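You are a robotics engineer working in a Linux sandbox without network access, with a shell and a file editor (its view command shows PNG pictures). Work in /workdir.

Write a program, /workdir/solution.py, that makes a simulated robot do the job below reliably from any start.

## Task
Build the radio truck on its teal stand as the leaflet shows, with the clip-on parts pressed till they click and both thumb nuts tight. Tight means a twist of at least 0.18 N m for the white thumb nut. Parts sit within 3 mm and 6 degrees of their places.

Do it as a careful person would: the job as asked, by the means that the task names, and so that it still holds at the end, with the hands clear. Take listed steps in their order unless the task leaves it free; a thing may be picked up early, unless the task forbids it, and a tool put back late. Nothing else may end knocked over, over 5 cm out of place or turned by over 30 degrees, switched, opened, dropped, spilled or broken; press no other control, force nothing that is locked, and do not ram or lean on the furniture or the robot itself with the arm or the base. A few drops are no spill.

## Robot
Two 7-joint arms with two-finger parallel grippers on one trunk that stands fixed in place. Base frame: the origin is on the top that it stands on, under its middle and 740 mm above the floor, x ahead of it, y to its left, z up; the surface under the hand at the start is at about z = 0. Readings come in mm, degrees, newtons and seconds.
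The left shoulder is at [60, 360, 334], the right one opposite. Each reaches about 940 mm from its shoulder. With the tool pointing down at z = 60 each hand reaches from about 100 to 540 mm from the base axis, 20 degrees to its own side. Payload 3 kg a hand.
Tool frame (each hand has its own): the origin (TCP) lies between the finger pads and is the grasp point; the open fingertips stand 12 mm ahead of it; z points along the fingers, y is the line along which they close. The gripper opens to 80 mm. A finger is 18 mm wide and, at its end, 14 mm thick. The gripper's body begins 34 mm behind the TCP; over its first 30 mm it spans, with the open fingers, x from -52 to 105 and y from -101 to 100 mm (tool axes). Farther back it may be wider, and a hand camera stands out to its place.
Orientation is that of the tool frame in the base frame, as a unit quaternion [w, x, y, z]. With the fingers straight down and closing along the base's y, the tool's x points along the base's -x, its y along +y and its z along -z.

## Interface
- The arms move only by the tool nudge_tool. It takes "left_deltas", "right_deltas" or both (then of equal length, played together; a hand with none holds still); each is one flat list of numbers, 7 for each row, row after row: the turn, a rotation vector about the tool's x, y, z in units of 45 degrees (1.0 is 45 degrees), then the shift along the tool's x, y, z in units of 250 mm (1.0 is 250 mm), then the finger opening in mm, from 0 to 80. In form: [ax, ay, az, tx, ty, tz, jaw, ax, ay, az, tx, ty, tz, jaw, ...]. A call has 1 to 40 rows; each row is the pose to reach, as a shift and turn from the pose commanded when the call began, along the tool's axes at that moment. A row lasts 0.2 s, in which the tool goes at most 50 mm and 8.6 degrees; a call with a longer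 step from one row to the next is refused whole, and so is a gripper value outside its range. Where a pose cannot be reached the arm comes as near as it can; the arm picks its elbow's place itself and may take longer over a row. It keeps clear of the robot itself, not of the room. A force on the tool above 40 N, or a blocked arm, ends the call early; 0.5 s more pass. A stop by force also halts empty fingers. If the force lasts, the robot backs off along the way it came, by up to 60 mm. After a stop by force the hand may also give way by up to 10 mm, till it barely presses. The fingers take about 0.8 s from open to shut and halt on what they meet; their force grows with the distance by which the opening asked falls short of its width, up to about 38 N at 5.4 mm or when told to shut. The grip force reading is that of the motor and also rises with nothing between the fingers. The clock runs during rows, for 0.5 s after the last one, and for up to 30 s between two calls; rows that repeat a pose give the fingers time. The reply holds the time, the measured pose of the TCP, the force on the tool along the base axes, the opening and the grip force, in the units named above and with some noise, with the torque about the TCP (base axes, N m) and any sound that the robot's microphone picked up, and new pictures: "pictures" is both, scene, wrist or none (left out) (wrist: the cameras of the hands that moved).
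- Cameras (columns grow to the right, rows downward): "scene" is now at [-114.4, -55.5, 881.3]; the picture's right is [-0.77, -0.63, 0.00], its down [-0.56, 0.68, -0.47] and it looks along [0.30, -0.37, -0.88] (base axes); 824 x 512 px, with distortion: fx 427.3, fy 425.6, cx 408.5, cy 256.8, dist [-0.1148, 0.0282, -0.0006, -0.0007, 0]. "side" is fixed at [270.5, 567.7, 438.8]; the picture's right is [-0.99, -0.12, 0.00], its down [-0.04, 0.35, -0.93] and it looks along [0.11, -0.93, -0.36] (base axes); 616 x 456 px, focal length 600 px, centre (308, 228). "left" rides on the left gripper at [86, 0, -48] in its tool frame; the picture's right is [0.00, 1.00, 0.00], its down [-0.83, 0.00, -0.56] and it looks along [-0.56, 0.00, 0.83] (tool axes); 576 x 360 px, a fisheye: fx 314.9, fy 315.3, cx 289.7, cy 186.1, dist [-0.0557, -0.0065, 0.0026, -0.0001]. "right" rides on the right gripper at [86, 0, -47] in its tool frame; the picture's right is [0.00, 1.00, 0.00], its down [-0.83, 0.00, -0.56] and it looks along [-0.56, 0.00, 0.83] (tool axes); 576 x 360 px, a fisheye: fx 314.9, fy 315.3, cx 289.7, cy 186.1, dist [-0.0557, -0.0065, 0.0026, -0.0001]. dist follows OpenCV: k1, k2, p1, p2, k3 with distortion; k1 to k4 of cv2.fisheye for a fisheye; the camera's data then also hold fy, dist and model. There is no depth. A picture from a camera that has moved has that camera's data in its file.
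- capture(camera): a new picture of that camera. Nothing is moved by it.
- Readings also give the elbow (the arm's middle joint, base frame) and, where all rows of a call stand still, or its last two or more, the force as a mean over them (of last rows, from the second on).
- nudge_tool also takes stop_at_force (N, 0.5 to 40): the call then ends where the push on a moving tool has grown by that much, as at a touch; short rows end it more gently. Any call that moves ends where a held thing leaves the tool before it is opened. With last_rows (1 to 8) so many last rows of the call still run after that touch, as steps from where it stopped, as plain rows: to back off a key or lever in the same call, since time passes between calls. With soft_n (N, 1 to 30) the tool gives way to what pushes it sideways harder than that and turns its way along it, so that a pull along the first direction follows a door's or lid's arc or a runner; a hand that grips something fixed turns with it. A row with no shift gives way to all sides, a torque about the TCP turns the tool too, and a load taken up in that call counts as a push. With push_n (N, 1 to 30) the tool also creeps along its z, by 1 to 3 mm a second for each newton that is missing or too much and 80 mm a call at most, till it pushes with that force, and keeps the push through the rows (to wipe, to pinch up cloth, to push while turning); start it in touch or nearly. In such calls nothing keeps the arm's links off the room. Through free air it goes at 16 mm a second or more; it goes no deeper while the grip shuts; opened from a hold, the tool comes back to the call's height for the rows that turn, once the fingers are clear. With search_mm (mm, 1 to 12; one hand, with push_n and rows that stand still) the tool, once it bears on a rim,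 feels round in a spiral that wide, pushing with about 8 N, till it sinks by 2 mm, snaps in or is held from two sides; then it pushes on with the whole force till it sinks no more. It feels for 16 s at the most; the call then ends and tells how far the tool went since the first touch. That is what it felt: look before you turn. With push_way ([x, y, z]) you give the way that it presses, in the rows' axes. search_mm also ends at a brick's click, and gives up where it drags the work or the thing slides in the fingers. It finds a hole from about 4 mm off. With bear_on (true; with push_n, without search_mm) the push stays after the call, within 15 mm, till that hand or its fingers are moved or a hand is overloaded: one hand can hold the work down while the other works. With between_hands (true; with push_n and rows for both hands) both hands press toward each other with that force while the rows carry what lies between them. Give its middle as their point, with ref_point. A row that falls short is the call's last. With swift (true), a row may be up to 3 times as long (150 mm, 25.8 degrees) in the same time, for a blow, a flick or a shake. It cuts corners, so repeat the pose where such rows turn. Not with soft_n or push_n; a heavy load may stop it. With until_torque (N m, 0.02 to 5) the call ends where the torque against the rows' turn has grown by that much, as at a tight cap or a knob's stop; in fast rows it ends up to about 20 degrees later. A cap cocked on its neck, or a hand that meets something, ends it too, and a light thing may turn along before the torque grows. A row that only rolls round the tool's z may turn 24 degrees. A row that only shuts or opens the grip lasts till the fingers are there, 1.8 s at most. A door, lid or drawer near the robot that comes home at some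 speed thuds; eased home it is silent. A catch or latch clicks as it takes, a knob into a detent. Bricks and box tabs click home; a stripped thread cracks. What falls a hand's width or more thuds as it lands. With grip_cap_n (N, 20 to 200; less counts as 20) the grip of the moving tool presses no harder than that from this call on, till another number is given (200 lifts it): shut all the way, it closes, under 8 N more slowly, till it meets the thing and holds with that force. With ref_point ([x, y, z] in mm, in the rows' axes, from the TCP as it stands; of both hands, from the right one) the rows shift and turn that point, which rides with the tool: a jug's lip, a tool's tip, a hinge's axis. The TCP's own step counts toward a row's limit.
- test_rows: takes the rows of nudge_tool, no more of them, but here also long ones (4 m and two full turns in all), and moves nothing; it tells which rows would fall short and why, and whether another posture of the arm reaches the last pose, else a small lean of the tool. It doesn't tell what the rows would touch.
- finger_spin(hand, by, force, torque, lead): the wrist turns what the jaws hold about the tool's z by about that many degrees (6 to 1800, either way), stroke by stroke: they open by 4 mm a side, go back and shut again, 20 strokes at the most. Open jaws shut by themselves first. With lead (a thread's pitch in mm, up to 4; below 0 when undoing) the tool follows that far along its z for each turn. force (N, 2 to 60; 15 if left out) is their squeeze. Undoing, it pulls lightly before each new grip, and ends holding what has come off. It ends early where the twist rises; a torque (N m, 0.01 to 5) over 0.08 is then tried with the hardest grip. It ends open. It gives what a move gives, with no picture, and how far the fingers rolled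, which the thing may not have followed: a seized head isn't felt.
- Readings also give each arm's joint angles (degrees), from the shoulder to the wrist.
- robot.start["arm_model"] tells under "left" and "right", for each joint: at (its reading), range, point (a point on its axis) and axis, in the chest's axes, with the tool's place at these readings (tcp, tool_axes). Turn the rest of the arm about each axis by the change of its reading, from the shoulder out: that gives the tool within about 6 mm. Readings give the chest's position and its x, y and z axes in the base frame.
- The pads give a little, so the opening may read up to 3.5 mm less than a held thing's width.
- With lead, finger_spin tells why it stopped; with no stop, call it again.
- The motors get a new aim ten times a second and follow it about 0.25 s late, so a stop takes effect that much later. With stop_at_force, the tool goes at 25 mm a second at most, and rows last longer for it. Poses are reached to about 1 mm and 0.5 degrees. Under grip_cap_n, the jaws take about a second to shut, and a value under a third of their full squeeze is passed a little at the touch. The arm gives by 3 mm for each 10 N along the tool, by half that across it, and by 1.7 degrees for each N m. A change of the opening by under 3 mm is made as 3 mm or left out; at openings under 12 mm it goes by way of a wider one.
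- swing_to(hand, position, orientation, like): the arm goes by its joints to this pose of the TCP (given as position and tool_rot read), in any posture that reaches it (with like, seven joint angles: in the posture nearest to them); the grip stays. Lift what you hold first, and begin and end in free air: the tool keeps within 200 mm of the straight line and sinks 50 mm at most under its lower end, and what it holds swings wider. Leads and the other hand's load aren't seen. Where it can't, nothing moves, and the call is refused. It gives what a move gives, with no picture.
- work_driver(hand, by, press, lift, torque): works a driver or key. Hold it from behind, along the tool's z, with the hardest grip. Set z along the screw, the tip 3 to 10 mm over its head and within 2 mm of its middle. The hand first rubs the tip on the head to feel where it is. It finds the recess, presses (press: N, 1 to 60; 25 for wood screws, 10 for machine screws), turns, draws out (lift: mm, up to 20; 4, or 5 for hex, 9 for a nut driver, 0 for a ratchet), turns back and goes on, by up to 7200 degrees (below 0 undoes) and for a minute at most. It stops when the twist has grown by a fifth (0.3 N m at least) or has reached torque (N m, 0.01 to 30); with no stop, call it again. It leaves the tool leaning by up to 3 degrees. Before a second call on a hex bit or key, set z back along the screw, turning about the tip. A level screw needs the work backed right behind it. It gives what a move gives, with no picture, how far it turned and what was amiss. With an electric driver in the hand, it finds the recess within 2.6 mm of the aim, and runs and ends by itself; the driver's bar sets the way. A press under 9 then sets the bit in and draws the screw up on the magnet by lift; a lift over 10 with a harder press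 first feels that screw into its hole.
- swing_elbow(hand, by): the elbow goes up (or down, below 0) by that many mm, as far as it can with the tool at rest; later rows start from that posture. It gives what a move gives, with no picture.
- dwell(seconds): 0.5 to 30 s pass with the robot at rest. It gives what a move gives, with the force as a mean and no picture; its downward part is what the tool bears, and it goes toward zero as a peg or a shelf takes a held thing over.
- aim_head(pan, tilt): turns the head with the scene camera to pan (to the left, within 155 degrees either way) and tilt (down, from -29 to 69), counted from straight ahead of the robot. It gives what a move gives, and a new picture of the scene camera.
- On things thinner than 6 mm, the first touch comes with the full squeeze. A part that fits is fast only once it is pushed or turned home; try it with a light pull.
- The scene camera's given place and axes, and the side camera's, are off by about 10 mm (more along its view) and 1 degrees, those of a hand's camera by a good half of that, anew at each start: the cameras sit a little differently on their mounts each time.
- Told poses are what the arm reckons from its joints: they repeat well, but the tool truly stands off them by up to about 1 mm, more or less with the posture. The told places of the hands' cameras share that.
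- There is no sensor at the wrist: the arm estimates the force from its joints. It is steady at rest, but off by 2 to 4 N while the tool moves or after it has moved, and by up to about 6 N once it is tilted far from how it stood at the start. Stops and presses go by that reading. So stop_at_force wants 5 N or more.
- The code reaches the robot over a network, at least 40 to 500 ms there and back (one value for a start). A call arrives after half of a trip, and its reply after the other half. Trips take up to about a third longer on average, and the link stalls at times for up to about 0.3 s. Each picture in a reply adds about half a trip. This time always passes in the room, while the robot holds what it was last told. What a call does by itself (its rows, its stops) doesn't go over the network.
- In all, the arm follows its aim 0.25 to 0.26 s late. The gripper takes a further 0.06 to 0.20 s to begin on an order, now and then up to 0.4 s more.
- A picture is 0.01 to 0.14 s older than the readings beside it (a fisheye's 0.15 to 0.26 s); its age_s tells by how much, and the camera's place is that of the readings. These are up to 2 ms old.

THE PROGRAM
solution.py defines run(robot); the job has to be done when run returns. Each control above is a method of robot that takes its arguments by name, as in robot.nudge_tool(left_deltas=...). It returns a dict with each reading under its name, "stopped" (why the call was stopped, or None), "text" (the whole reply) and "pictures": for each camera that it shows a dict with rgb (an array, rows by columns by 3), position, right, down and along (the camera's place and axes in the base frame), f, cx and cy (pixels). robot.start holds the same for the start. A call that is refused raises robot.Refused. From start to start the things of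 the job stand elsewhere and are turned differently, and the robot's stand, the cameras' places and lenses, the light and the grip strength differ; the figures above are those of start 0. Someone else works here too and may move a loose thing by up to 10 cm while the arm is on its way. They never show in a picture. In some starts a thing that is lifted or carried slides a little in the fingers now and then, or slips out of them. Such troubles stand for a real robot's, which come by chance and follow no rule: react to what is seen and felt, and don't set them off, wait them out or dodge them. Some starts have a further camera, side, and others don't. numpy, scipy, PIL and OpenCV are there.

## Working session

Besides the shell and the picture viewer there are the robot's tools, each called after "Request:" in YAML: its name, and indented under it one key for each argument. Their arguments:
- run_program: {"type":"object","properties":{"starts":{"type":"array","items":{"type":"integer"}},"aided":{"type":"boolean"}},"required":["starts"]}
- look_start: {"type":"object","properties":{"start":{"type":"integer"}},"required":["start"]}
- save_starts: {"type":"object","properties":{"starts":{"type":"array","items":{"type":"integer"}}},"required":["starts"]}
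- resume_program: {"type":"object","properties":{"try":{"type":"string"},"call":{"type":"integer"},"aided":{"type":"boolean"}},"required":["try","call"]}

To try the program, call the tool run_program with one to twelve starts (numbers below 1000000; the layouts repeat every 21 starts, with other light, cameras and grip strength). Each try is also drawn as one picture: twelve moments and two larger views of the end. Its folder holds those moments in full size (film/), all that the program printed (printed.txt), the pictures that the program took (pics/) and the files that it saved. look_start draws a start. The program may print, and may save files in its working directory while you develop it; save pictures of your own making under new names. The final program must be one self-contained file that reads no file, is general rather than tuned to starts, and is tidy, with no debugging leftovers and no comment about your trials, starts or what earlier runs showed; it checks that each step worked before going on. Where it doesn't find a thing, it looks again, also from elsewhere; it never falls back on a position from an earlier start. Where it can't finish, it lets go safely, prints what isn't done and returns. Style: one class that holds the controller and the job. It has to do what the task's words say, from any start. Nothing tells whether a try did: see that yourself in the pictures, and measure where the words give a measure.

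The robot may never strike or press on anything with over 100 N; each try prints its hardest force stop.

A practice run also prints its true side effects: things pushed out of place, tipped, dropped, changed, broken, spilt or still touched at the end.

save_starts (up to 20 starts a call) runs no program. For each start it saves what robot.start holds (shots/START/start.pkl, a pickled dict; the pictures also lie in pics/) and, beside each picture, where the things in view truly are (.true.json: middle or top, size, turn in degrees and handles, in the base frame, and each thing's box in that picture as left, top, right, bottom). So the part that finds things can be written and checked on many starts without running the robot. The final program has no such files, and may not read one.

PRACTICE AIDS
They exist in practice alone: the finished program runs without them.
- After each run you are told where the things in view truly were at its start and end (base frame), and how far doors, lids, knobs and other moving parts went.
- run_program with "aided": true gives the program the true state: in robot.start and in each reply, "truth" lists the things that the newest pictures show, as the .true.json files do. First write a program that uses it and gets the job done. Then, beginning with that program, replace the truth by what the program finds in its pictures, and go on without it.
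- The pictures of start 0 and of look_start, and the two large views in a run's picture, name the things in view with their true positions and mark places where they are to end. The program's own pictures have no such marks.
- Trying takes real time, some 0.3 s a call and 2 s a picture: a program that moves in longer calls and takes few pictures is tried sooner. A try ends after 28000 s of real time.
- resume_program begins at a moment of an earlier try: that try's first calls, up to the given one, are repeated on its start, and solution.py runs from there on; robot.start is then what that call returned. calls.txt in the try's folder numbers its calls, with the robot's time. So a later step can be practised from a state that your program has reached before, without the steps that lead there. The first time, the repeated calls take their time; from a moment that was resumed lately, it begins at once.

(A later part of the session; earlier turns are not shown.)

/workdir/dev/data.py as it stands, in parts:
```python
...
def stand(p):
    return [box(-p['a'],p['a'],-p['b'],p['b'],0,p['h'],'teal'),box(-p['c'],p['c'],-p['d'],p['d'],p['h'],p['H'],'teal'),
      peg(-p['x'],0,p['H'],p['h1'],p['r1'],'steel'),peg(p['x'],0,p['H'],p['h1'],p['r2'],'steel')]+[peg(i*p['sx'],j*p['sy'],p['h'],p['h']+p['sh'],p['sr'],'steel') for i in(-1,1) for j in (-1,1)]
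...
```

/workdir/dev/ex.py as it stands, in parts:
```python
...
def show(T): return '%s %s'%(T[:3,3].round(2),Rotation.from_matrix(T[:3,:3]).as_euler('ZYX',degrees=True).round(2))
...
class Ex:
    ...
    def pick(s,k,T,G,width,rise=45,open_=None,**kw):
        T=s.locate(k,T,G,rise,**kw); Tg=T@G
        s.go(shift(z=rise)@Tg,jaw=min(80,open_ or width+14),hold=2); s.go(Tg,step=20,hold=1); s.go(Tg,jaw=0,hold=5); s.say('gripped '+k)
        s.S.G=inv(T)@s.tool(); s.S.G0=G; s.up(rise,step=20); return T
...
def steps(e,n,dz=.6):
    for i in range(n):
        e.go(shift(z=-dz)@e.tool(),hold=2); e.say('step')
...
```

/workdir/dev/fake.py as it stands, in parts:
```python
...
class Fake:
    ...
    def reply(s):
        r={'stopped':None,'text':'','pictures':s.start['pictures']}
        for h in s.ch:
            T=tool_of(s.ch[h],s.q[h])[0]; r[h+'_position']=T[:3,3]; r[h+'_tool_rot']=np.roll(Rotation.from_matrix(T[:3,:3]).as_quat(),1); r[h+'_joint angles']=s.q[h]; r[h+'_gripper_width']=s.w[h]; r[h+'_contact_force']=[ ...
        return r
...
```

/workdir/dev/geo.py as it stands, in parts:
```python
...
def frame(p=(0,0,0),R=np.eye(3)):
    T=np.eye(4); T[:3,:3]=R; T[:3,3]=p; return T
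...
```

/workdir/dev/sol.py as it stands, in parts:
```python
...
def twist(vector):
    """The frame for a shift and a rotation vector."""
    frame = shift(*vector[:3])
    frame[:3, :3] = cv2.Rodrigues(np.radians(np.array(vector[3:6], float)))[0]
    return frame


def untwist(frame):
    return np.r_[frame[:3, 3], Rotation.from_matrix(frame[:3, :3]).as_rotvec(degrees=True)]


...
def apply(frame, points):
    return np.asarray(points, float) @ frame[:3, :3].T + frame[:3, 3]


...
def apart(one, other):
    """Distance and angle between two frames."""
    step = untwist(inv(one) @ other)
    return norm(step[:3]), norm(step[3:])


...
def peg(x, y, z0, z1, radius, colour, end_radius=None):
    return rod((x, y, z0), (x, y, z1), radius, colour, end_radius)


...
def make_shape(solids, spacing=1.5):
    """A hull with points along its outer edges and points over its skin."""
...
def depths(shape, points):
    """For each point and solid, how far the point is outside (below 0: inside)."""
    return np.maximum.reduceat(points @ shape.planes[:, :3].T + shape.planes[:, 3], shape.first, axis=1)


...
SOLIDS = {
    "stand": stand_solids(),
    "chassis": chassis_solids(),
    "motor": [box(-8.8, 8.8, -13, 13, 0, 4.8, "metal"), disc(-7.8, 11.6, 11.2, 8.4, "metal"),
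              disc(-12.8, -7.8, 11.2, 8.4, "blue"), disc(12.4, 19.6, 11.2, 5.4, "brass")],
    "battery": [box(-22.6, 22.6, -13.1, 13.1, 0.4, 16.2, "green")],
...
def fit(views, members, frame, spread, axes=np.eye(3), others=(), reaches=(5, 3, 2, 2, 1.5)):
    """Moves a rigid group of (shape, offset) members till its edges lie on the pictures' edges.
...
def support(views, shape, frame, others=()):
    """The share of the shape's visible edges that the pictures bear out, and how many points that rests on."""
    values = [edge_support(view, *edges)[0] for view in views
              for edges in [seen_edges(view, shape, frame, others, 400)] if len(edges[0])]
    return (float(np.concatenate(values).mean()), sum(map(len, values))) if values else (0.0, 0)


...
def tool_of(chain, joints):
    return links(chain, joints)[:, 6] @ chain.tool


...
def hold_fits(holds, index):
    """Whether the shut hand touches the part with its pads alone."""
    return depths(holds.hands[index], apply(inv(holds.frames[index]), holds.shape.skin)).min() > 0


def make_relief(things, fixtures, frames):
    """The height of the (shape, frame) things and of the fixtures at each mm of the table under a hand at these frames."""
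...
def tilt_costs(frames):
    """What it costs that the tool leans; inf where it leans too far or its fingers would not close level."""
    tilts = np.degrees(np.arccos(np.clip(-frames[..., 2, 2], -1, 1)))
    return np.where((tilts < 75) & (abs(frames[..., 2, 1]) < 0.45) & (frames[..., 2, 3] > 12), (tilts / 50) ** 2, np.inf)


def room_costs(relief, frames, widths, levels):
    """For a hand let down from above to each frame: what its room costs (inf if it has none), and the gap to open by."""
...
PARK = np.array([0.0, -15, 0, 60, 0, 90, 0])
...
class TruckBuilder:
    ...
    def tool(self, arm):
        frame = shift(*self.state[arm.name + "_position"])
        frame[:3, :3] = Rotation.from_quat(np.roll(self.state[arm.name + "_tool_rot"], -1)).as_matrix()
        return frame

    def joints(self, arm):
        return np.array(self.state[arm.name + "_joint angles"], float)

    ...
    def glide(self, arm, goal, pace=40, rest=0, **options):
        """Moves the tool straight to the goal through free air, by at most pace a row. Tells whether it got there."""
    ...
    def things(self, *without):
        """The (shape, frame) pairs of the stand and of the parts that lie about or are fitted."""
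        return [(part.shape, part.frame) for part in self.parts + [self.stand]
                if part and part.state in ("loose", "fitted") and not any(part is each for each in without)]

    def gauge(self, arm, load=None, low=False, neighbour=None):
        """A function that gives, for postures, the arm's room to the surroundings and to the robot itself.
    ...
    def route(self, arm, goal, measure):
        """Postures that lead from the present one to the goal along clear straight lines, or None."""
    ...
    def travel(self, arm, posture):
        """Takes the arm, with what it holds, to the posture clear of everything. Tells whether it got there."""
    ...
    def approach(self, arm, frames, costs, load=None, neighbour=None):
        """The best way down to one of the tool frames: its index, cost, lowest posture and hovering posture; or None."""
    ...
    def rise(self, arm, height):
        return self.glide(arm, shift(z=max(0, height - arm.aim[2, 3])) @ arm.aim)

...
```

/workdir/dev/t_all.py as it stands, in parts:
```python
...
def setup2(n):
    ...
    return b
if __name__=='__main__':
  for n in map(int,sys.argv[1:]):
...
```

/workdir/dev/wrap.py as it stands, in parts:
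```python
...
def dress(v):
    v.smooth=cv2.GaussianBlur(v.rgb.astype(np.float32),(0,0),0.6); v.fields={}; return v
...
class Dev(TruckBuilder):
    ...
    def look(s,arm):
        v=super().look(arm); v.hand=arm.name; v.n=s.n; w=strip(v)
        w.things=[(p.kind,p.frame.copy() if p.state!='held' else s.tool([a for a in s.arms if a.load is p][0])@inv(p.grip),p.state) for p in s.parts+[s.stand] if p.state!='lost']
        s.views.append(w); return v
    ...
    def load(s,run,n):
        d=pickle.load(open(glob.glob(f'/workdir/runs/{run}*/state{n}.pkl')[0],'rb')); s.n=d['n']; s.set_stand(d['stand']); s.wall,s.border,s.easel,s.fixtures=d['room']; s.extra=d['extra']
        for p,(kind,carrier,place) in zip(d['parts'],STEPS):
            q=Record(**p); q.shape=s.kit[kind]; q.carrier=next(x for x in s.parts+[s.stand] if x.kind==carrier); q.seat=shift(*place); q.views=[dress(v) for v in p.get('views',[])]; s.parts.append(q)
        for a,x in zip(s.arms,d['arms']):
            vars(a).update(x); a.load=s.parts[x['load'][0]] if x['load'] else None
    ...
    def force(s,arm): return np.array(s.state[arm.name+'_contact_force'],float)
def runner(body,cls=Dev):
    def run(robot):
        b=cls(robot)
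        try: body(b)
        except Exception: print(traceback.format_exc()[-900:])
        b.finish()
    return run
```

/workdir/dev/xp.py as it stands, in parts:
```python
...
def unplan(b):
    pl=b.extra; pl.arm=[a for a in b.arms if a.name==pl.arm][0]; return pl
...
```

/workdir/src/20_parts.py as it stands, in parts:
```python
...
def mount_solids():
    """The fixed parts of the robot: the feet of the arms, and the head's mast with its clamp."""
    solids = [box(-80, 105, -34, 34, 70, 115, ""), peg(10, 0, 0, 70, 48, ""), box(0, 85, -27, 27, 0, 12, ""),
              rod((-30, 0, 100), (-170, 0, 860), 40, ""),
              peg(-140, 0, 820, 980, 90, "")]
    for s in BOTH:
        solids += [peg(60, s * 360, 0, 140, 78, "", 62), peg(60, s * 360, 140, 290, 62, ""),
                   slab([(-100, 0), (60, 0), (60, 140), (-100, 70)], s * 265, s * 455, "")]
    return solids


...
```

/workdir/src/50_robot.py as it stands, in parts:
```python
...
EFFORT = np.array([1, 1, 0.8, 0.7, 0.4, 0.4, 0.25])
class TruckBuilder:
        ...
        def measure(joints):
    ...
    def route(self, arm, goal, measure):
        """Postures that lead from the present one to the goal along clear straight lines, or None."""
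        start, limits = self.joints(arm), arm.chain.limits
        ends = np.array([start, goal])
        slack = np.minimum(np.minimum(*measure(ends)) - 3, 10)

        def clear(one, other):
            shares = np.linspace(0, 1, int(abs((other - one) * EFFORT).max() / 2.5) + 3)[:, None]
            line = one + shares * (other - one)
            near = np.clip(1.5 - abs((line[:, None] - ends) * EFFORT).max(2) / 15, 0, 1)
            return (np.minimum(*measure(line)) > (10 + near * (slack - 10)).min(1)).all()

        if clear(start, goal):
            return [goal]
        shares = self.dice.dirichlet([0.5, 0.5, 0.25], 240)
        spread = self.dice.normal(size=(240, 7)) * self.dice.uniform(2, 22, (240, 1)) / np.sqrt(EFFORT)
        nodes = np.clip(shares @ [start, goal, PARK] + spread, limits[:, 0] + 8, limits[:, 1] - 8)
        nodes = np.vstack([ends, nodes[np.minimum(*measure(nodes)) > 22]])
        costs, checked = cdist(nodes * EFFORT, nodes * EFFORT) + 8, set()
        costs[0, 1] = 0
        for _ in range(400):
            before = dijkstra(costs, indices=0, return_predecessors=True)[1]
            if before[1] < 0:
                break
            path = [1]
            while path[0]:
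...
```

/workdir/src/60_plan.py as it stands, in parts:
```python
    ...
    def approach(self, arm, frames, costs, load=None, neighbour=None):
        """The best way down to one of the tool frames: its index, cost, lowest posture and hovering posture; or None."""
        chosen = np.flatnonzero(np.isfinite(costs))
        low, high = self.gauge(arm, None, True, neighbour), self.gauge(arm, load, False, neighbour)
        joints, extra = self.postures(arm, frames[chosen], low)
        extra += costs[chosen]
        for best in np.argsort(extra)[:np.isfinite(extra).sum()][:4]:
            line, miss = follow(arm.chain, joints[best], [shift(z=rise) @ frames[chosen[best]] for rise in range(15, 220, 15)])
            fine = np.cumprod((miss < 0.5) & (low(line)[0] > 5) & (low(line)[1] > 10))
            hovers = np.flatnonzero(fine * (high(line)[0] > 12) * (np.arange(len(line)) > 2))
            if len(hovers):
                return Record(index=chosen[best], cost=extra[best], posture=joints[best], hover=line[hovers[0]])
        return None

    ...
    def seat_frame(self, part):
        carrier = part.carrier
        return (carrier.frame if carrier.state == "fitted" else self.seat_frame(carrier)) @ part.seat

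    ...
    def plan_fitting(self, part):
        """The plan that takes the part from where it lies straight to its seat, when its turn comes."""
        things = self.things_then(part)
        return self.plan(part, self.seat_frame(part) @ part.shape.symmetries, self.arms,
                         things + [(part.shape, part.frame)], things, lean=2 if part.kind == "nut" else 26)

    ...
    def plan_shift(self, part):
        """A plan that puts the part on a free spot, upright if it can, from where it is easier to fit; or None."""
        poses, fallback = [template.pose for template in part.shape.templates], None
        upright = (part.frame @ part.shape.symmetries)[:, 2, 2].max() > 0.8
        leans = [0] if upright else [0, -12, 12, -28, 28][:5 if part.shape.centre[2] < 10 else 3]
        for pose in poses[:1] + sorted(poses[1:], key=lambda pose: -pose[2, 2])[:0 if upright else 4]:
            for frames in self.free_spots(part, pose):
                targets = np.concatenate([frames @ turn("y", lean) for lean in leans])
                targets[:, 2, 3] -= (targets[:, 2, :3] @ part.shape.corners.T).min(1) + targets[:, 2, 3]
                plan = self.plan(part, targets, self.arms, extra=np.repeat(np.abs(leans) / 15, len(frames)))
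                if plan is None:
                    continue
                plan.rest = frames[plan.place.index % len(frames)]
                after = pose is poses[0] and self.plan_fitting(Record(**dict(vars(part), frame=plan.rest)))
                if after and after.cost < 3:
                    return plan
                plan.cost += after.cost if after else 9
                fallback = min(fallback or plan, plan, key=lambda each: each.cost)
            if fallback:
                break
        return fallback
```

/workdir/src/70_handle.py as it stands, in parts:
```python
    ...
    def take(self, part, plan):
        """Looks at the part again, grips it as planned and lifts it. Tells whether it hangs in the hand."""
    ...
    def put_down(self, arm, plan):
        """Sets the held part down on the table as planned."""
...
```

View /workdir/m1.png

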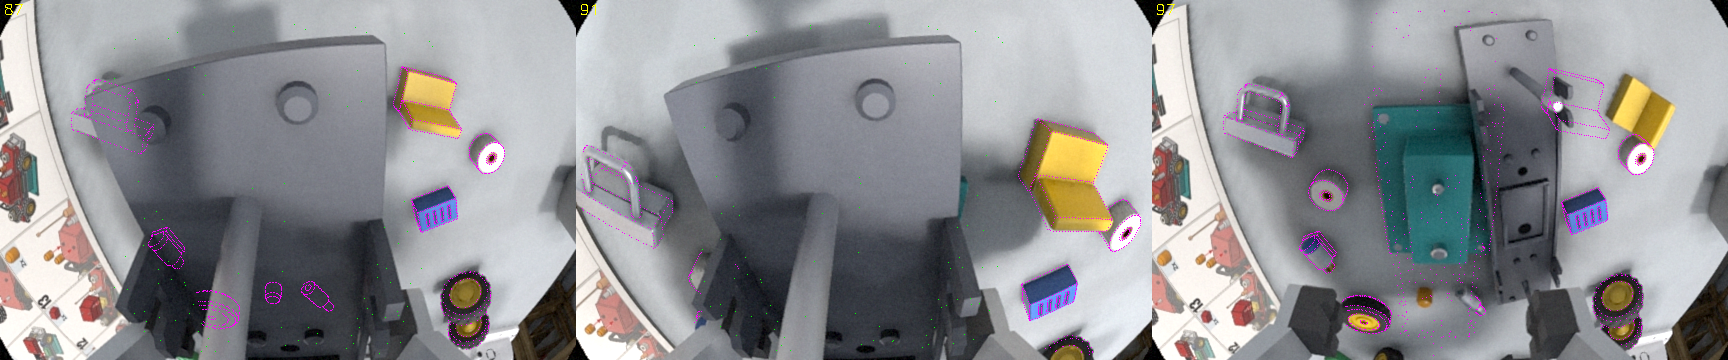

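```bash
cd /workdir; ls runs/022_start1 runs/022_start1/film runs/020_start1/film; tail -5 runs/020_start1/calls.txt | cut -c1-260; sed -n 83,90p runs/022_start1/calls.txt | cut -c1-300
```

```text
runs/020_start1/film:
00_0s.png
01_12s.png
02_35s.png
03_47s.png
04_59s.png
05_75s.png
06_86s.png
07_107s.png
08_121s.png
09_136s.png
10_192s.png
11_208s.png

runs/022_start1:
calls.txt
film
film.png
pics
printed.txt
solution.py
state113.pkl
state119.pkl
state152.pkl
state158.pkl
state97.pkl
views.pkl

runs/022_start1/film:
00_206s.png
01_221s.png
02_234s.png
03_246s.png
04_260s.png
05_275s.png
06_275s.png
07_292s.png
08_308s.png
09_325s.png
10_342s.png
11_353s.png
80 198.8 s nudge_tool
81 203.0 s nudge_tool
82 205.1 s nudge_tool
83 206.2 s nudge_tool
84 207.6 s nudge_tool
83 206.2 s nudge_tool
84 207.6 s nudge_tool
85 216.6 s nudge_tool
86 220.8 s nudge_tool
87 222.0 s nudge_tool
88 223.8 s nudge_tool
89 225.0 s nudge_tool
90 226.7 s nudge_tool
```

View /workdir/runs/020_start1/film.png

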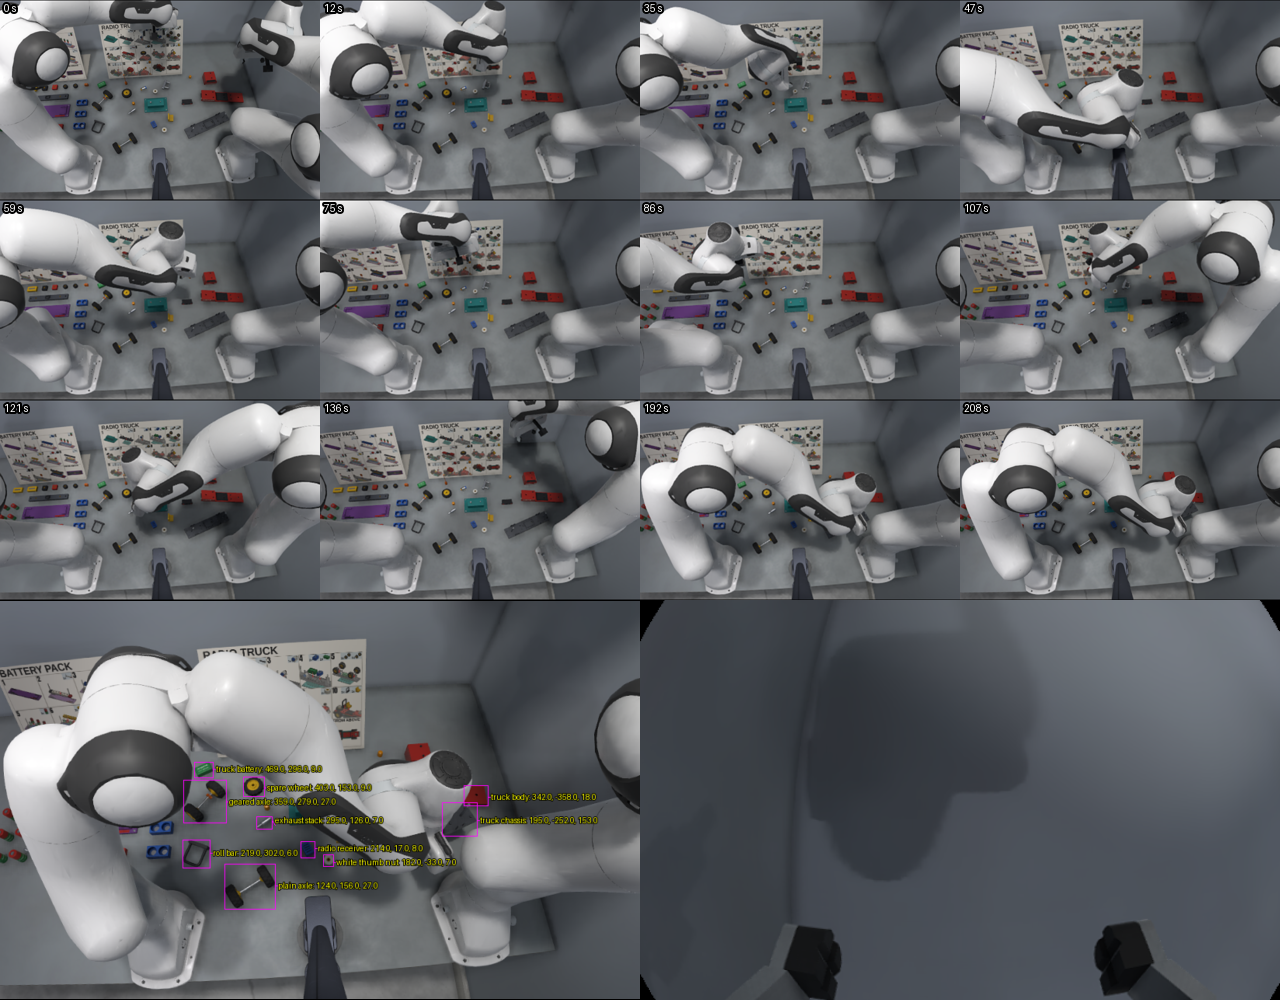

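```bash
cd /workdir; cat > solution.py <<'E'
import sys; sys.path.insert(0,'/workdir/dev')
from xp import *
class D(Dev):
    def call(s,c,**k):
        r=super().call(c,**k); print(s.n,c,len(k.get('left_deltas',[]))//7,s.state['clock'],s.state['left_gripper_width'],s.state['left_grasp_force'],s.force(s.arms[0]),s.state['left_moment'],s.tool(s.arms[0])[:3,3]); return r
def body(b):
    b.load('020',84); pl=unplan(b); p=b.parts[0]; a=pl.arm
    b.look(a); b.call('dwell',seconds=5); b.look(a)
    b.rise(a,200); b.look(a)
    b.travel(a,pl.place.hover); b.look(a)
run=runner(body,D)
E
```

```text
(no output)
```

Request:
resume_program:
  try: "020_start1"
  call: 84

```text
start 1: the program ran to its end; ended at 231 s after 8 calls; force stops 0; side effects: truck chassis is still touched; picture: runs/023_start1/film.png
truly, at the start (base frame, mm): truck chassis middle [195.0, -251.0, 33.0], turned 110.0 degrees; truck battery middle [469.0, 296.0, 9.0], turned -65.0 degrees; plain axle middle [124.0, 156.0, 27.0], turned -150.0 degrees; geared axle middle [359.0, 279.0, 27.0], turned -130.0 degrees; truck body middle [342.0, -358.0, 18.0], turned 83.0 degrees; spare wheel middle [403.0, 153.0, 9.0], turned -148.0 degrees; truck motor middle [425.0, 62.0, 10.0], turned 23.0 degrees; radio receiver middle [214.0, 17.0, 8.0], turned 114.0 degrees; truck bumper middle [328.0, -166.0, 7.0], turned -1.0 degrees; bull bar middle [434.0, -66.0, 13.0], turned -112.0 degrees; white thumb nut middle [402.0, -2.0, 7.0], turned 54.0 degrees; white thumb nut middle [182.0, -33.0, 7.0], turned -31.0 degrees; truck seat middle [243.0, -70.0, 17.0], turned -95.0 degrees; roll bar middle [219.0, 302.0, 6.0], turned 157.0 degrees; truck aerial middle [469.0, 158.0, 46.0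], turned -107.0 degrees; exhaust stack middle [295.0, 126.0, 7.0], turned 124.0 degrees
truly, at the end (base frame, mm): truck chassis middle [326.0, 1.0, 156.0], turned -90.0 degrees; truck battery middle [469.0, 296.0, 9.0], turned -65.0 degrees; plain axle middle [124.0, 156.0, 27.0], turned -150.0 degrees; geared axle middle [359.0, 279.0, 27.0], turned -130.0 degrees; truck body middle [342.0, -358.0, 18.0], turned 83.0 degrees; spare wheel middle [403.0, 153.0, 9.0], turned -148.0 degrees; truck motor middle [425.0, 62.0, 10.0], turned 23.0 degrees; radio receiver middle [214.0, 17.0, 8.0], turned 114.0 degrees; truck bumper middle [328.0, -166.0, 7.0], turned -1.0 degrees; bull bar middle [434.0, -66.0, 13.0], turned -112.0 degrees; white thumb nut middle [402.0, -2.0, 7.0], turned 54.0 degrees; white thumb nut middle [182.0, -33.0, 7.0], turned -31.0 degrees; truck seat middle [243.0, -70.0, 17.0], turned -95.0 degrees; roll bar middle [219.0, 302.0, 6.0], turned 157.0 degrees; truck aerial middle [469.0, 158.0, 46.0], turned -107.0 degrees; exhaust stack middle [295.0, 126.0, 7.0], turned 124.0 degrees
85 nudge_tool 2 211.4 51.5 31.3 [-0.7 -0.2 -1.4] [-0.08, 0.01, -0.06] [ 180.8 -212.   133.7]
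86 dwell 0 217.3 51.5 30.6 [-0.6 -0.2 -1.5] [-0.08, 0.01, -0.06] [ 180.8 -212.   133.7]
87 nudge_tool 2 218.4 51.5 30.6 [-0.5 -0.2 -1.5] [-0.09, 0.02, -0.05] [ 180.8 -212.   133.7]
88 nudge_tool 2 219.7 51.5 31.0 [ 0.5 -0.6 -1.7] [0.12, 0.28, -0.09] [ 181.  -211.9  177.8]
89 nudge_tool 2 220.9 51.5 31.2 [ 0.4 -0.4 -1.6] [0.1, 0.26, -0.09] [ 181.1 -212.   177.8]
90 nudge_tool 17 225.2 51.5 30.3 [-0.1  0.9  0.3] [-0.1, -0.06, 0.06] [ 267.6 -134.5  158.9]
91 nudge_tool 17 229.6 51.5 30.8 [-1.4  0.7  0.3] [-0.17, -0.2, 0.01] [326.1 -41.3 137.1]
92 nudge_tool 2 230.7 51.5 31.1 [-1.5  0.6  0.2] [-0.18, -0.22, 0.02] [326.  -41.3 137.1]
calls 92 14 s
```

```bash
cd /workdir/dev; python3 show.py 023 85 87 89 99 -c 4 -z 0.75
```

```text
(no output)
```

View /workdir/m1.png

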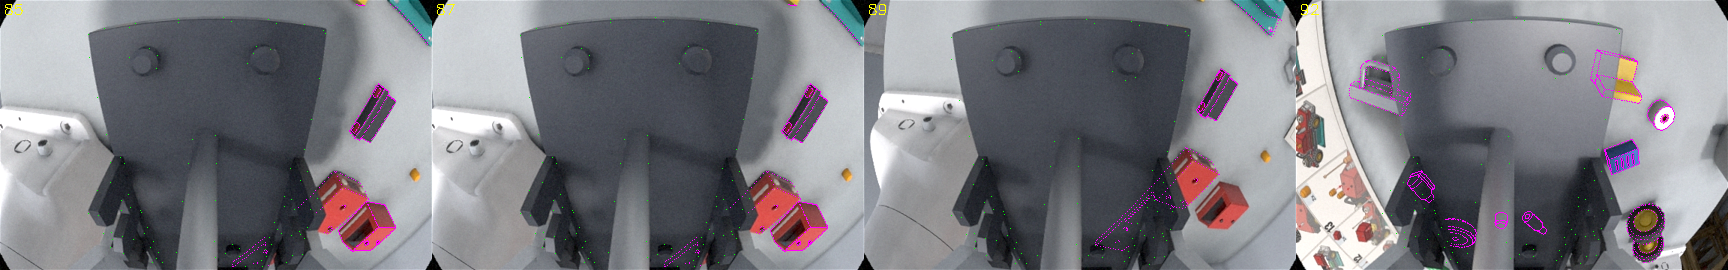

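```bash
cd /workdir; cat > solution.py <<'E'
import sys; sys.path.insert(0,'/workdir/dev')
from xp import *
def body(b):
    b.load('020',84); pl=unplan(b); p=b.parts[0]; a=pl.arm; a.aim=b.tool(a)
    print(b.state['text'][:700]); b.look(a)
run=runner(body)
E
cd dev; cat > t_g.py <<'E'
from wrap import *
v=dress(pickle.load(open(glob.glob('/workdir/runs/022*/views.pkl')[0],'rb'))[0]); sh=make_shape(SOLIDS['chassis']); T=[T for k,T,s in v.things if k=='chassis'][0]
G=inv(v.tool)@T; rng=np.random.default_rng(0); res=[]
for i in range(25):
    F=v.tool@twist(rng.normal(size=6)*[2,0.5,2,8,4,2]); F=fit([v],[(sh,G)],F,(4,2,4,10,10,5),v.tool[:3,:3],(),(10,8,5,3,2,2)); res.append((support([v],sh,F@G)[0],untwist(inv(v.tool)@F)))
for r in sorted(res,key=lambda r:-r[0])[:4]: print(r)
E
python3 t_g.py
```

```text
(0.10280310362577438, array([ 0.06,  1.59, -0.25, -1.64,  2.45,  1.01]))
(0.09557546675205231, array([-4.45, -0.63, -2.3 ,  0.97,  0.2 ,  1.98]))
(0.08674710243940353, array([-5.04,  0.4 , -2.54,  0.15, -3.39,  1.12]))
(0.08310459554195404, array([ 0.81,  0.41, -4.75,  0.61, -4.44,  2.05]))
```

Request:
resume_program:
  try: "022_start1"
  call: 85

```text
start 1: the program ran to its end; ended at 220 s after 1 calls; force stops 0; side effects: truck chassis is still touched; picture: runs/024_start1/film.png
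truly, at the start (base frame, mm): truck chassis middle [195.0, -251.0, 33.0], turned 110.0 degrees; truck battery middle [469.0, 296.0, 9.0], turned -65.0 degrees; plain axle middle [124.0, 156.0, 27.0], turned -150.0 degrees; geared axle middle [359.0, 279.0, 27.0], turned -130.0 degrees; truck body middle [342.0, -358.0, 18.0], turned 83.0 degrees; spare wheel middle [403.0, 153.0, 9.0], turned -148.0 degrees; truck motor middle [425.0, 62.0, 10.0], turned 23.0 degrees; radio receiver middle [214.0, 17.0, 8.0], turned 114.0 degrees; truck bumper middle [328.0, -166.0, 7.0], turned -1.0 degrees; bull bar middle [434.0, -66.0, 13.0], turned -112.0 degrees; white thumb nut middle [402.0, -2.0, 7.0], turned 54.0 degrees; white thumb nut middle [182.0, -33.0, 7.0], turned -31.0 degrees; truck seat middle [243.0, -70.0, 17.0], turned -95.0 degrees; roll bar middle [219.0, 302.0, 6.0], turned 157.0 degrees; truck aerial middle [469.0, 158.0, 46.0], turned -107.0 degrees; exhaust stack middle [295.0, 126.0, 7.0], turned 124.0 degrees
truly, at the end (base frame, mm): truck chassis middle [223.0, -152.0, 160.0], turned 21.0 degrees; truck battery middle [469.0, 296.0, 9.0], turned -65.0 degrees; plain axle middle [124.0, 156.0, 27.0], turned -150.0 degrees; geared axle middle [359.0, 279.0, 27.0], turned -130.0 degrees; truck body middle [342.0, -358.0, 18.0], turned 83.0 degrees; spare wheel middle [403.0, 153.0, 9.0], turned -148.0 degrees; truck motor middle [425.0, 62.0, 10.0], turned 23.0 degrees; radio receiver middle [214.0, 17.0, 8.0], turned 114.0 degrees; truck bumper middle [328.0, -166.0, 7.0], turned -1.0 degrees; bull bar middle [434.0, -66.0, 13.0], turned -112.0 degrees; white thumb nut middle [402.0, -2.0, 7.0], turned 54.0 degrees; white thumb nut middle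 [182.0, -33.0, 7.0], turned -31.0 degrees; truck seat middle [243.0, -70.0, 17.0], turned -95.0 degrees; roll bar middle [219.0, 302.0, 6.0], turned 157.0 degrees; truck aerial middle [469.0, 158.0, 46.0], turned -107.0 degrees; exhaust stack middle [295.0, 126.0, 7.0], turned 124.0 degrees
clock: 216.1
left_position: [265.5, -136.4, 141.2]
left_tool_rot: [0.002, 0.996, 0.087, -0.008]
left_contact_force: [0.5, 0.1, -1.5]
left_moment: [0.1, -0.01, -0.02]
left_gripper_width: 55.4
left_grasp_force: 31.2
left_joint angles: [22.7, 21.4, 43.8, 129.2, -23.0, 37.3, -86.7]
left_elbow: [195.1, 240.9, 605.9]
right_position: [479.6, -360.0, 906.3]
right_tool_rot: [0.384, -0.001, 0.923, 0.002]
right_contact_force: [-0.3, 0.5, 1.3]
right_moment: [-0.13, 0.11, 0.07]
right_gripper_width: 80.1
right_grasp_force: 0.1
right_joint angles: [-1.3, -15.2, 0.7, 60.3, 0.8, 89.7, -0.4]
right_elbow: [57.1, -358.9, 661.3]
left joints allow a turn about the tool's z of: [140.0, -220.0]
chest position: [-0.
calls 85 5 s
```

```bash
cd /workdir/dev; cat > t_g.py <<'E'
from xp import *
from fake import Fake
r=Fake(1); b=Dev(r); b.load('020',84); pl=unplan(b); a=pl.arm
for x in b.arms: r.q[x.name]=PARK.copy()
r.q['left']=pl.pick.hover.copy(); b.state.update(r.reply()); p=a.load
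m=b.gauge(a,(p.shape,inv(p.grip))); line=np.linspace(pl.pick.hover,pl.place.hover,21); print(pl.pick.hover,pl.place.hover); print(np.array(m(line)).round())
print([round(depths(b.mounts,apply(T@inv(p.grip),p.shape.skin)).min()) for T in tool_of(a.chain,line)])
print(b.route(a,pl.place.hover,m))
E
python3 t_g.py
```

```text
[ 78.07  22.47  -0.   119.86  -0.04  37.96   7.92] [  12.72   11.8    42.16  140.74  -15.3    31.36 -202.61]
[[ 17.  16.  15.  15.  15.  15.  15.  15.  15.  16.  16.  17.  18.  18.  19.  20.  21.  21.  21.  21.  21.]
 [ 18.  21.  37.  32.  23.  24.  31.  44.  44.  51.  75.  55.  26.  23.  34.  53.  75. 100. 106. 107. 110.]]
[73, 65, 50, 34, 24, 25, 38, 45, 47, 54, 79, 65, 29, 27, 36, 55, 78, 104, 133, 163, 195]
[array([  12.72,   11.8 ,   42.16,  140.74,  -15.3 ,   31.36, -202.61])]
```

```bash
cd /workdir; cat > solution.py <<'E'
import sys; sys.path.insert(0,'/workdir/dev')
from xp import *
def body(b):
    b.load('020',84); pl=unplan(b); p=b.parts[0]; a=pl.arm
    q0=b.joints(a)
    for s in np.arange(1,11)/20:
        T=tool_of(a.chain,q0+s*(pl.place.hover-q0))[0]; b.glide(a,T,rest=1)
        P=apply(b.tool(a)@inv(p.grip),p.shape.skin); d=norm(P[:,:2]-[60,-360],axis=1)
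        print(s,b.state['left_gripper_width'],b.force(a),b.state['left_moment'],d.min().round(),P[d.argmin()].round())
        if s in(0.2,0.25): b.call('capture',camera='scene')
run=runner(body)
E
```

```text
(no output)
```

Request:
resume_program:
  try: "020_start1"
  call: 84

```text
start 1: the program ran to its end; ended at 225 s after 12 calls; force stops 0; side effects: truck chassis is still touched; picture: runs/025_start1/film.png
truly, at the start (base frame, mm): truck chassis middle [195.0, -251.0, 33.0], turned 110.0 degrees; truck battery middle [469.0, 296.0, 9.0], turned -65.0 degrees; plain axle middle [124.0, 156.0, 27.0], turned -150.0 degrees; geared axle middle [359.0, 279.0, 27.0], turned -130.0 degrees; truck body middle [342.0, -358.0, 18.0], turned 83.0 degrees; spare wheel middle [403.0, 153.0, 9.0], turned -148.0 degrees; truck motor middle [425.0, 62.0, 10.0], turned 23.0 degrees; radio receiver middle [214.0, 17.0, 8.0], turned 114.0 degrees; truck bumper middle [328.0, -166.0, 7.0], turned -1.0 degrees; bull bar middle [434.0, -66.0, 13.0], turned -112.0 degrees; white thumb nut middle [402.0, -2.0, 7.0], turned 54.0 degrees; white thumb nut middle [182.0, -33.0, 7.0], turned -31.0 degrees; truck seat middle [243.0, -70.0, 17.0], turned -95.0 degrees; roll bar middle [219.0, 302.0, 6.0], turned 157.0 degrees; truck aerial middle [469.0, 158.0, 46.0], turned -107.0 degrees; exhaust stack middle [295.0, 126.0, 7.0], turned 124.0 degrees
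truly, at the end (base frame, mm): truck chassis middle [219.0, -151.0, 156.0], turned 19.0 degrees; truck battery middle [469.0, 296.0, 9.0], turned -65.0 degrees; plain axle middle [124.0, 156.0, 27.0], turned -150.0 degrees; geared axle middle [359.0, 279.0, 27.0], turned -130.0 degrees; truck body middle [342.0, -358.0, 18.0], turned 83.0 degrees; spare wheel middle [403.0, 153.0, 9.0], turned -148.0 degrees; truck motor middle [425.0, 62.0, 10.0], turned 23.0 degrees; radio receiver middle [214.0, 17.0, 8.0], turned 114.0 degrees; truck bumper middle [328.0, -166.0, 7.0], turned -1.0 degrees; bull bar middle [434.0, -66.0, 13.0], turned -112.0 degrees; white thumb nut middle [402.0, -2.0, 7.0], turned 54.0 degrees; white thumb nut middle [182.0, -33.0, 7.0], turned -31.0 degrees; truck seat middle [243.0, -70.0, 17.0], turned -95.0 degrees; roll bar middle [219.0, 302.0, 6.0], turned 157.0 degrees; truck aerial middle [469.0, 158.0, 46.0], turned -107.0 degrees; exhaust stack middle [295.0, 126.0, 7.0], turned 124.0 degrees
0.05 51.5 [-2.4  1.4  0. ] [-0.17, -0.45, -0.01] 128.0 [ 186. -338.  122.]
0.1 51.5 [-2.5  1.2  0.1] [-0.09, -0.22, -0.13] 113.0 [ 173. -358.  123.]
0.15 51.5 [ 2.3 -1.5 -1. ] [0.13, -0.07, 0.38] 98.0 [ 157. -345.  125.]
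0.2 52.3 [ 7.2 -1.5 -1.4] [-0.32, -0.04, 1.09] 93.0 [ 148. -330.  128.]
0.25 55.9 [10.3 -1.9 -2.1] [-0.04, -0.4, 1.8] 87.0 [ 126. -303.  127.]
0.3 58.2 [ 9.8 -3.1 -0.4] [-0.31, -0.19, 1.78] 99.0 [ 122. -284.  129.]
0.35 57.5 [0.7 0.3 0.7] [-0.07, 0.08, -0.09] 107.0 [ 126. -276.  127.]
0.4 57.2 [ 0.3 -0.4 -2.2] [-0.05, -0.07, -0.05] 124.0 [ 123. -253.  130.]
0.45 54.6 [ 0.6  0.6 -0.8] [-0.07, -0.1, -0.17] 149.0 [ 115. -221.  131.]
0.5 54.6 [-0.2  1.  -0.1] [-0.12, -0.09, 0.07] 180.0 [ 112. -187.  130.]
calls 96 12 s
```

```bash
cd /workdir
python3 - <<'E'
p='/workdir/src/20_parts.py'; s=open(p).read()
s=s.replace('peg(60, s * 360, 0, 140, 78, "", 62), peg(60, s * 360, 140, 290, 62, "")','peg(60, s * 360, 0, 150, 96, ""), peg(60, s * 360, 150, 290, 80, "", 68)')
open(p,'w').write(s)
p='/workdir/src/50_robot.py'; s=open(p).read()
s=s.replace('''        slack = np.minimum(np.minimum(*measure(ends)) - 3, 10)
''','''        slack, wanted = np.minimum(*measure(ends)) - 3, 18 if arm.load else 10
''').replace('''            near = np.clip(1.5 - abs((line[:, None] - ends) * EFFORT).max(2) / 15, 0, 1)
            return (np.minimum(*measure(line)) > (10 + near * (slack - 10)).min(1)).all()''','''            away = abs((line[:, None] - ends) * EFFORT).max(2)
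            return (np.minimum(*measure(line)) > np.minimum((slack + 0.6 * away).min(1), wanted)).all()''')
s=s.replace("nodes[np.minimum(*measure(nodes)) > 22]","nodes[np.minimum(*measure(nodes)) > wanted + 10]")
s=s.replace("EFFORT).max() / 2.5) + 3","EFFORT).max() / 2) + 3")
open(p,'w').write(s)
p='/workdir/src/60_plan.py'; s=open(p).read()
s=s.replace('''            hovers = np.flatnonzero(fine * (high(line)[0] > 12) * (np.arange(len(line)) > 2))
            if len(hovers):
                return Record(index=chosen[best], cost=extra[best], posture=joints[best], hover=line[hovers[0]])''','''            room, robot = high(line)
            hovers = np.flatnonzero(fine * (room > 12) * (robot > 5) * (np.arange(len(line)) > 2))
            if len(hovers):
                hover = line[hovers[(np.minimum(robot, 25) - np.arange(len(line)))[hovers].argmax()]]
                return Record(index=chosen[best], cost=extra[best], posture=joints[best], hover=hover)''')
s=s.replace('''                if after and after.cost < 3:
                    return plan
                plan.cost += after.cost if after else 9
                fallback = min(fallback or plan, plan, key=lambda each: each.cost)''','''                plan.after = after.cost if after else 9
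                if plan.after < 2.6:
                    return plan
                fallback = min(fallback or plan, plan, key=lambda each: each.cost + 2 * each.after)''')
s+='''
    def blockers(self, part):
        """The loose parts that leave the hand too little room at this one, the worst first."""
        tree, gaps = cKDTree(apply(part.frame, part.shape.skin)[:, :2]), []
        others = [each for each in self.parts if each.state == "loose" and each is not part]
        for each in others:
            points = apply(each.frame, each.shape.skin)
            gaps.append((tree.query(points[:, :2])[0] / np.where(points[:, 2] > 42, 110, 30)).min())
        return [others[index] for index in np.argsort(gaps) if gaps[index] < 1]

    def truck_distance(self, part):
        """How far the part lies from the outline of the finished truck."""
        points = abs(apply(inv(self.stand.frame) @ part.frame, part.shape.skin)[:, :2]) - [128, 54]
        return norm(np.maximum(points, 0), axis=1).min()
'''
open(p,'w').write(s)
E
cat > src/80_job.py <<'E'

    # ------------------------------------------------------------ the job

    def shift_aside(self, part, better_than=np.inf, depth=2):
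        """Moves the part to a better spot, or else one that blocks it. Tells whether anything was tried."""
        plan = self.plan_shift(part)
        if plan is None:
            return better_than == np.inf and depth > 0 and any(
                self.shift_aside(other, depth=depth - 1) for other in self.blockers(part)[:3])
        if plan.after > better_than:
            return False
        self.move(part, plan)
        return True

    def ready(self, part):
        """Shifts parts till this one can go straight to its seat, and gives the plan for that, or None."""
        for _ in range(6):
            if part.state == "lost" and not self.seek(part):
                return None
            plan = self.plan_fitting(part)
            if (plan and plan.cost < 2.6) or not self.shift_aside(part, plan.cost - 0.8 if plan else np.inf):
                return plan
        return None

    def clear_site(self):
        """Moves away the parts that the truck would cover or hem in."""
        for part in sorted(self.parts[1:], key=lambda each: each.state == "loose" and -apply(each.frame, each.shape.corners)[:, 2].max()):
            for _ in range(4):
                if part.state != "loose" or self.truck_distance(part) > 110:
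                    break
                plan = self.plan_fitting(part) if self.truck_distance(part) > (70 if part.kind == "aerial" else 12) else None
                if plan and plan.cost < 3:
                    break
                before = part.frame
                if not self.shift_aside(part, plan.cost - 0.8 if plan else np.inf) or apart(before, part.frame)[0] > 30:
                    break
E
cat >> src/70_handle.py <<'E'

    def move(self, part, plan):
        if self.take(part, plan):
            self.put_down(plan.arm, plan)
E
./build.sh; cd dev; python3 - <<'E'
s=open('t_all.py').read(); i=s.index("if __name__")
s=s[:i]+'''def sim(n,stop=None):
    b=setup2(n); out=[]; t0=time.time()
    def move(p,pl): out.append('>%s:%s%.1f/%.1f'%(p.kind[:4],pl.arm.name[0],pl.cost,pl.after)); p.frame=pl.rest
    b.move=move; b.clear_site(); out.append('(%.0fs)'%(time.time()-t0))
    for p in b.parts:
        if p.kind==stop: return b,p
        t=time.time(); pl=b.ready(p)
        if not pl or pl.cost>2.6 or time.time()-t>25: out.append('%s=%s'%(p.kind[:5].upper(),'%s%.1f'%(pl.arm.name[0],pl.cost) if pl else 'XX')+('(%.0fs)'%(time.time()-t) if time.time()-t>25 else ''))
        if not pl: pickle.dump([(q.frame,q.state) for q in b.parts],open(f'/tmp/fail{n}_{[q is p for q in b.parts].index(True)}.pkl','wb'))
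        p.frame,p.state=b.seat_frame(p),'fitted'
    print(n,b.stand.frame[:2,3],'%.0fs'%(time.time()-t0),' '.join(out),flush=True)
if __name__=='__main__':
  for n in map(int,sys.argv[1:]): sim(n)
'''
open('t_all.py','w').write(s)
E
export OMP_NUM_THREADS=1 OPENBLAS_NUM_THREADS=1; (timeout 570 python3 t_all.py 0 1 > /tmp/a.txt 2>&1 &  timeout 570 python3 t_all.py 3 6 > /tmp/b.txt 2>&1; wait); cat /tmp/a.txt /tmp/b.txt
```

```text
0 [ 325. -300.] 123s >aeri:l0.2/0.2 >plai:l0.0/0.3 >gear:r0.1/0.7 >rece:r1.8/1.2 >batt:l0.2/0.6 >nut:l2.5/0.2 >nut:r0.1/1.4 >exha:l2.4/9.0 >bump:r0.7/1.3 (25s) >chas:r1.6/1.8 >bull:r3.0/9.0 >bull:r0.7/9.0 >bull:r0.6/9.0 >bull:r0.6/9.0 >bull:r0.6/9.0 >bull:r0.6/9.0 BULL =XX(38s) >roll:l4.6/0.1 >seat:r0.1/9.0 >seat:r0.1/9.0 >seat:r0.1/9.0 >seat:r0.1/9.0 >seat:r0.1/9.0 >seat:r0.1/9.0 SEAT=XX(32s) >exha:l0.5/9.0 >exha:r3.7/0.3 >cab:l1.0/0.3
1 [325.   0.] 86s >seat:l0.9/0.1 >bull:r3.3/1.0 >spar:r0.2/0.3 >rece:l0.9/0.7 >nut:l1.9/1.0 >nut:r0.1/1.1 >exha:r0.5/9.0 >bump:l1.6/2.4 (27s) CHASS=XX >batt:r0.2/1.0 >roll:r2.0/9.0 >roll:r0.4/9.0 >roll:r0.4/9.0 >roll:r0.4/9.0 >roll:l4.2/0.1 ROLL =r0.1(39s) >exha:l0.7/9.0 >exha:r3.0/0.0
3 [275.   0.] 110s >aeri:l0.2/0.2 >cab:r0.9/1.4 >body:l0.4/0.1 >seat:r0.6/0.5 >roll:r4.5/1.2 >beac:l1.4/0.7 >nut:l3.2/9.0 >exha:l1.4/9.0 (28s) >cab:r1.1/1.4 >cab:r1.1/1.4 >cab:r1.1/1.4 >cab:r1.1/1.4 >cab:r1.1/1.4 >cab:r1.1/1.4 MOTOR=XX(27s) >rece:l0.9/1.1 >aeri:r0.4/0.4 >bull:r4.0/2.1 BULL =r2.1(26s) >nut:l1.1/0.1 EXHAU=XX
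6 [ 275. -250.] 255s >cab:l1.1/0.2 >body:r0.8/9.0 >bull:r3.4/9.0 >aeri:l1.2/1.2 >roll:l1.4/9.0 >rece:l0.2/9.0 >aeri:l2.0/1.2 >aeri:l2.0/1.2 >aeri:l2.0/1.2 >aeri:l2.0/1.2 (97s) CHASS=XX BATTE=XX >rece:l2.5/2.7 >rece:r1.4/1.3 >bull:r1.4/9.0 >bull:r0.8/9.0 >bull:r0.6/9.0 >bull:r0.6/9.0 >bull:r0.6/9.0 >bull:r0.6/9.0 BULL =XX(36s) >body:r0.3/9.0 >body:r0.1/9.0 >body:r0.1/9.0 >body:r0.1/9.0 >body:r0.1/9.0 >body:r0.1/9.0 BODY=XX(51s) >nut:r3.9/0.4 >aeri:l1.9/1.0 NUT=XX >roll:l0.5/9.0 >roll:r4.9/0.3 >exha:r5.7/0.7 >beac:r2.3/0.8
```

```bash
cd /workdir; ls src dev/t_all.py /tmp/fail*.pkl; cd dev; cat > t_why.py <<'E'
from t_all import *
def why(b,part,targets,around=None,there=None,lean=180,tag=''):
    h=b.holds[part.kind]; picks,places=part.frame@part.shape.symmetries[:,None]@h.frames,targets[:,None]@h.frames
    ex=np.where(-places[...,2,2]<np.cos(np.radians(lean)),np.inf,0)
    bd=h.costs+tilt_costs(picks).min(0)+(tilt_costs(places)+ex).min(0); g=np.flatnonzero(np.isfinite(bd))
    A=make_relief(b.things() if around is None else around,b.fixtures,picks[:,::7].reshape(-1,4,4)); B=make_relief(b.things(part) if there is None else there,b.fixtures,places[:,::7].reshape(-1,4,4))
    g=np.random.default_rng(0).permutation(g)[:max(60,2400//len(picks))]
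    t,_=room_costs(A,picks[:,g],h.widths[g],TAKING); l,_=room_costs(B,places[:,g],h.widths[g],LEAVING); f=np.array([hold_fits(h,i) for i in g])
    ft,fl=np.isfinite(t).any(0)&f,np.isfinite(l).any(0)&f; s=''
    for a in b.arms:
        s+=' %s pick %d place %d'%(a.name,sum(b.approach(a,picks[:,g[i]],t[:,i],(part.shape,inv(h.frames[g[i]])),PARK) is not None for i in np.flatnonzero(ft)[:20]),sum(b.approach(a,places[:,g[i]],l[:,i],(part.shape,inv(h.frames[g[i]])),PARK) is not None for i in np.flatnonzero(fl)[:20]))
    print(tag,part.kind,part.frame[:3,3].round(),'n',len(g),'take',ft.sum(),'leave',fl.sum(),'all',(ft&fl).sum(),s,flush=True)
def fail(n,i):
    b=setup2(n)
    for q,(f,s) in zip(b.parts,pickle.load(open(f'/tmp/fail{n}_{i}.pkl','rb'))): q.frame,q.state=f,s
    return b,b.parts[i]
if __name__=='__main__':
  for a in sys.argv[1:]:
    n,i=map(int,a.split('_')); b,p=fail(n,i); why(b,p,b.seat_frame(p)@p.shape.symmetries,lean=26 if p.frame[2,2]>0.9 else 180,tag=a)
E
export OMP_NUM_THREADS=1 OPENBLAS_NUM_THREADS=1; timeout 500 python3 t_why.py $(ls /tmp/fail*.pkl | sed 's/.*fail//; s/.pkl//')
```

```text
/tmp/fail0_13.pkl
/tmp/fail0_7.pkl
/tmp/fail1_0.pkl
/tmp/fail3_1.pkl
/tmp/fail3_14.pkl
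/tmp/fail6_0.pkl
/tmp/fail6_11.pkl
/tmp/fail6_2.pkl
/tmp/fail6_7.pkl
/tmp/fail6_8.pkl
dev/t_all.py

src:
10_geo.py
20_parts.py
30_vision.py
35_detect.py
40_kin.py
45_grip.py
50_robot.py
55_find.py
60_plan.py
70_handle.py
80_job.py
0_13 seat [ 479. -685.    0.] n 320 take 190 leave 92 all 92  left pick 0 place 20 right pick 18 place 0
0_7 bull bar [ 461. -702.    0.] n 454 take 223 leave 114 all 85  left pick 0 place 2 right pick 19 place 1
1_0 chassis [ 195. -251.    0.] n 440 take 0 leave 208 all 0  left pick 0 place 15 right pick 0 place 17
3_1 motor [86. 38.  0.] n 252 take 0 leave 13 all 0  left pick 0 place 9 right pick 0 place 11
3_14 exhaust [395.  83.   7.] n 100 take 0 leave 70 all 0  left pick 0 place 17 right pick 0 place 16
6_0 chassis [ 202. -655.    0.] n 440 take 83 leave 208 all 83  left pick 0 place 18 right pick 0 place 0
6_11 nut [ 178. -265.    0.] n 60 take 0 leave 35 all 0  left pick 0 place 20 right pick 0 place 3
6_2 battery [153.  54.  -0.] n 504 take 16 leave 94 all 0  left pick 0 place 20 right pick 0 place 8
6_7 bull bar [ 431. -667.    0.] n 454 take 182 leave 114 all 85  left pick 0 place 0 right pick 18 place 0
6_8 body [ 331. -651.    0.] n 614 take 363 leave 374 all 283  left pick 0 place 20 right pick 11 place 0
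```

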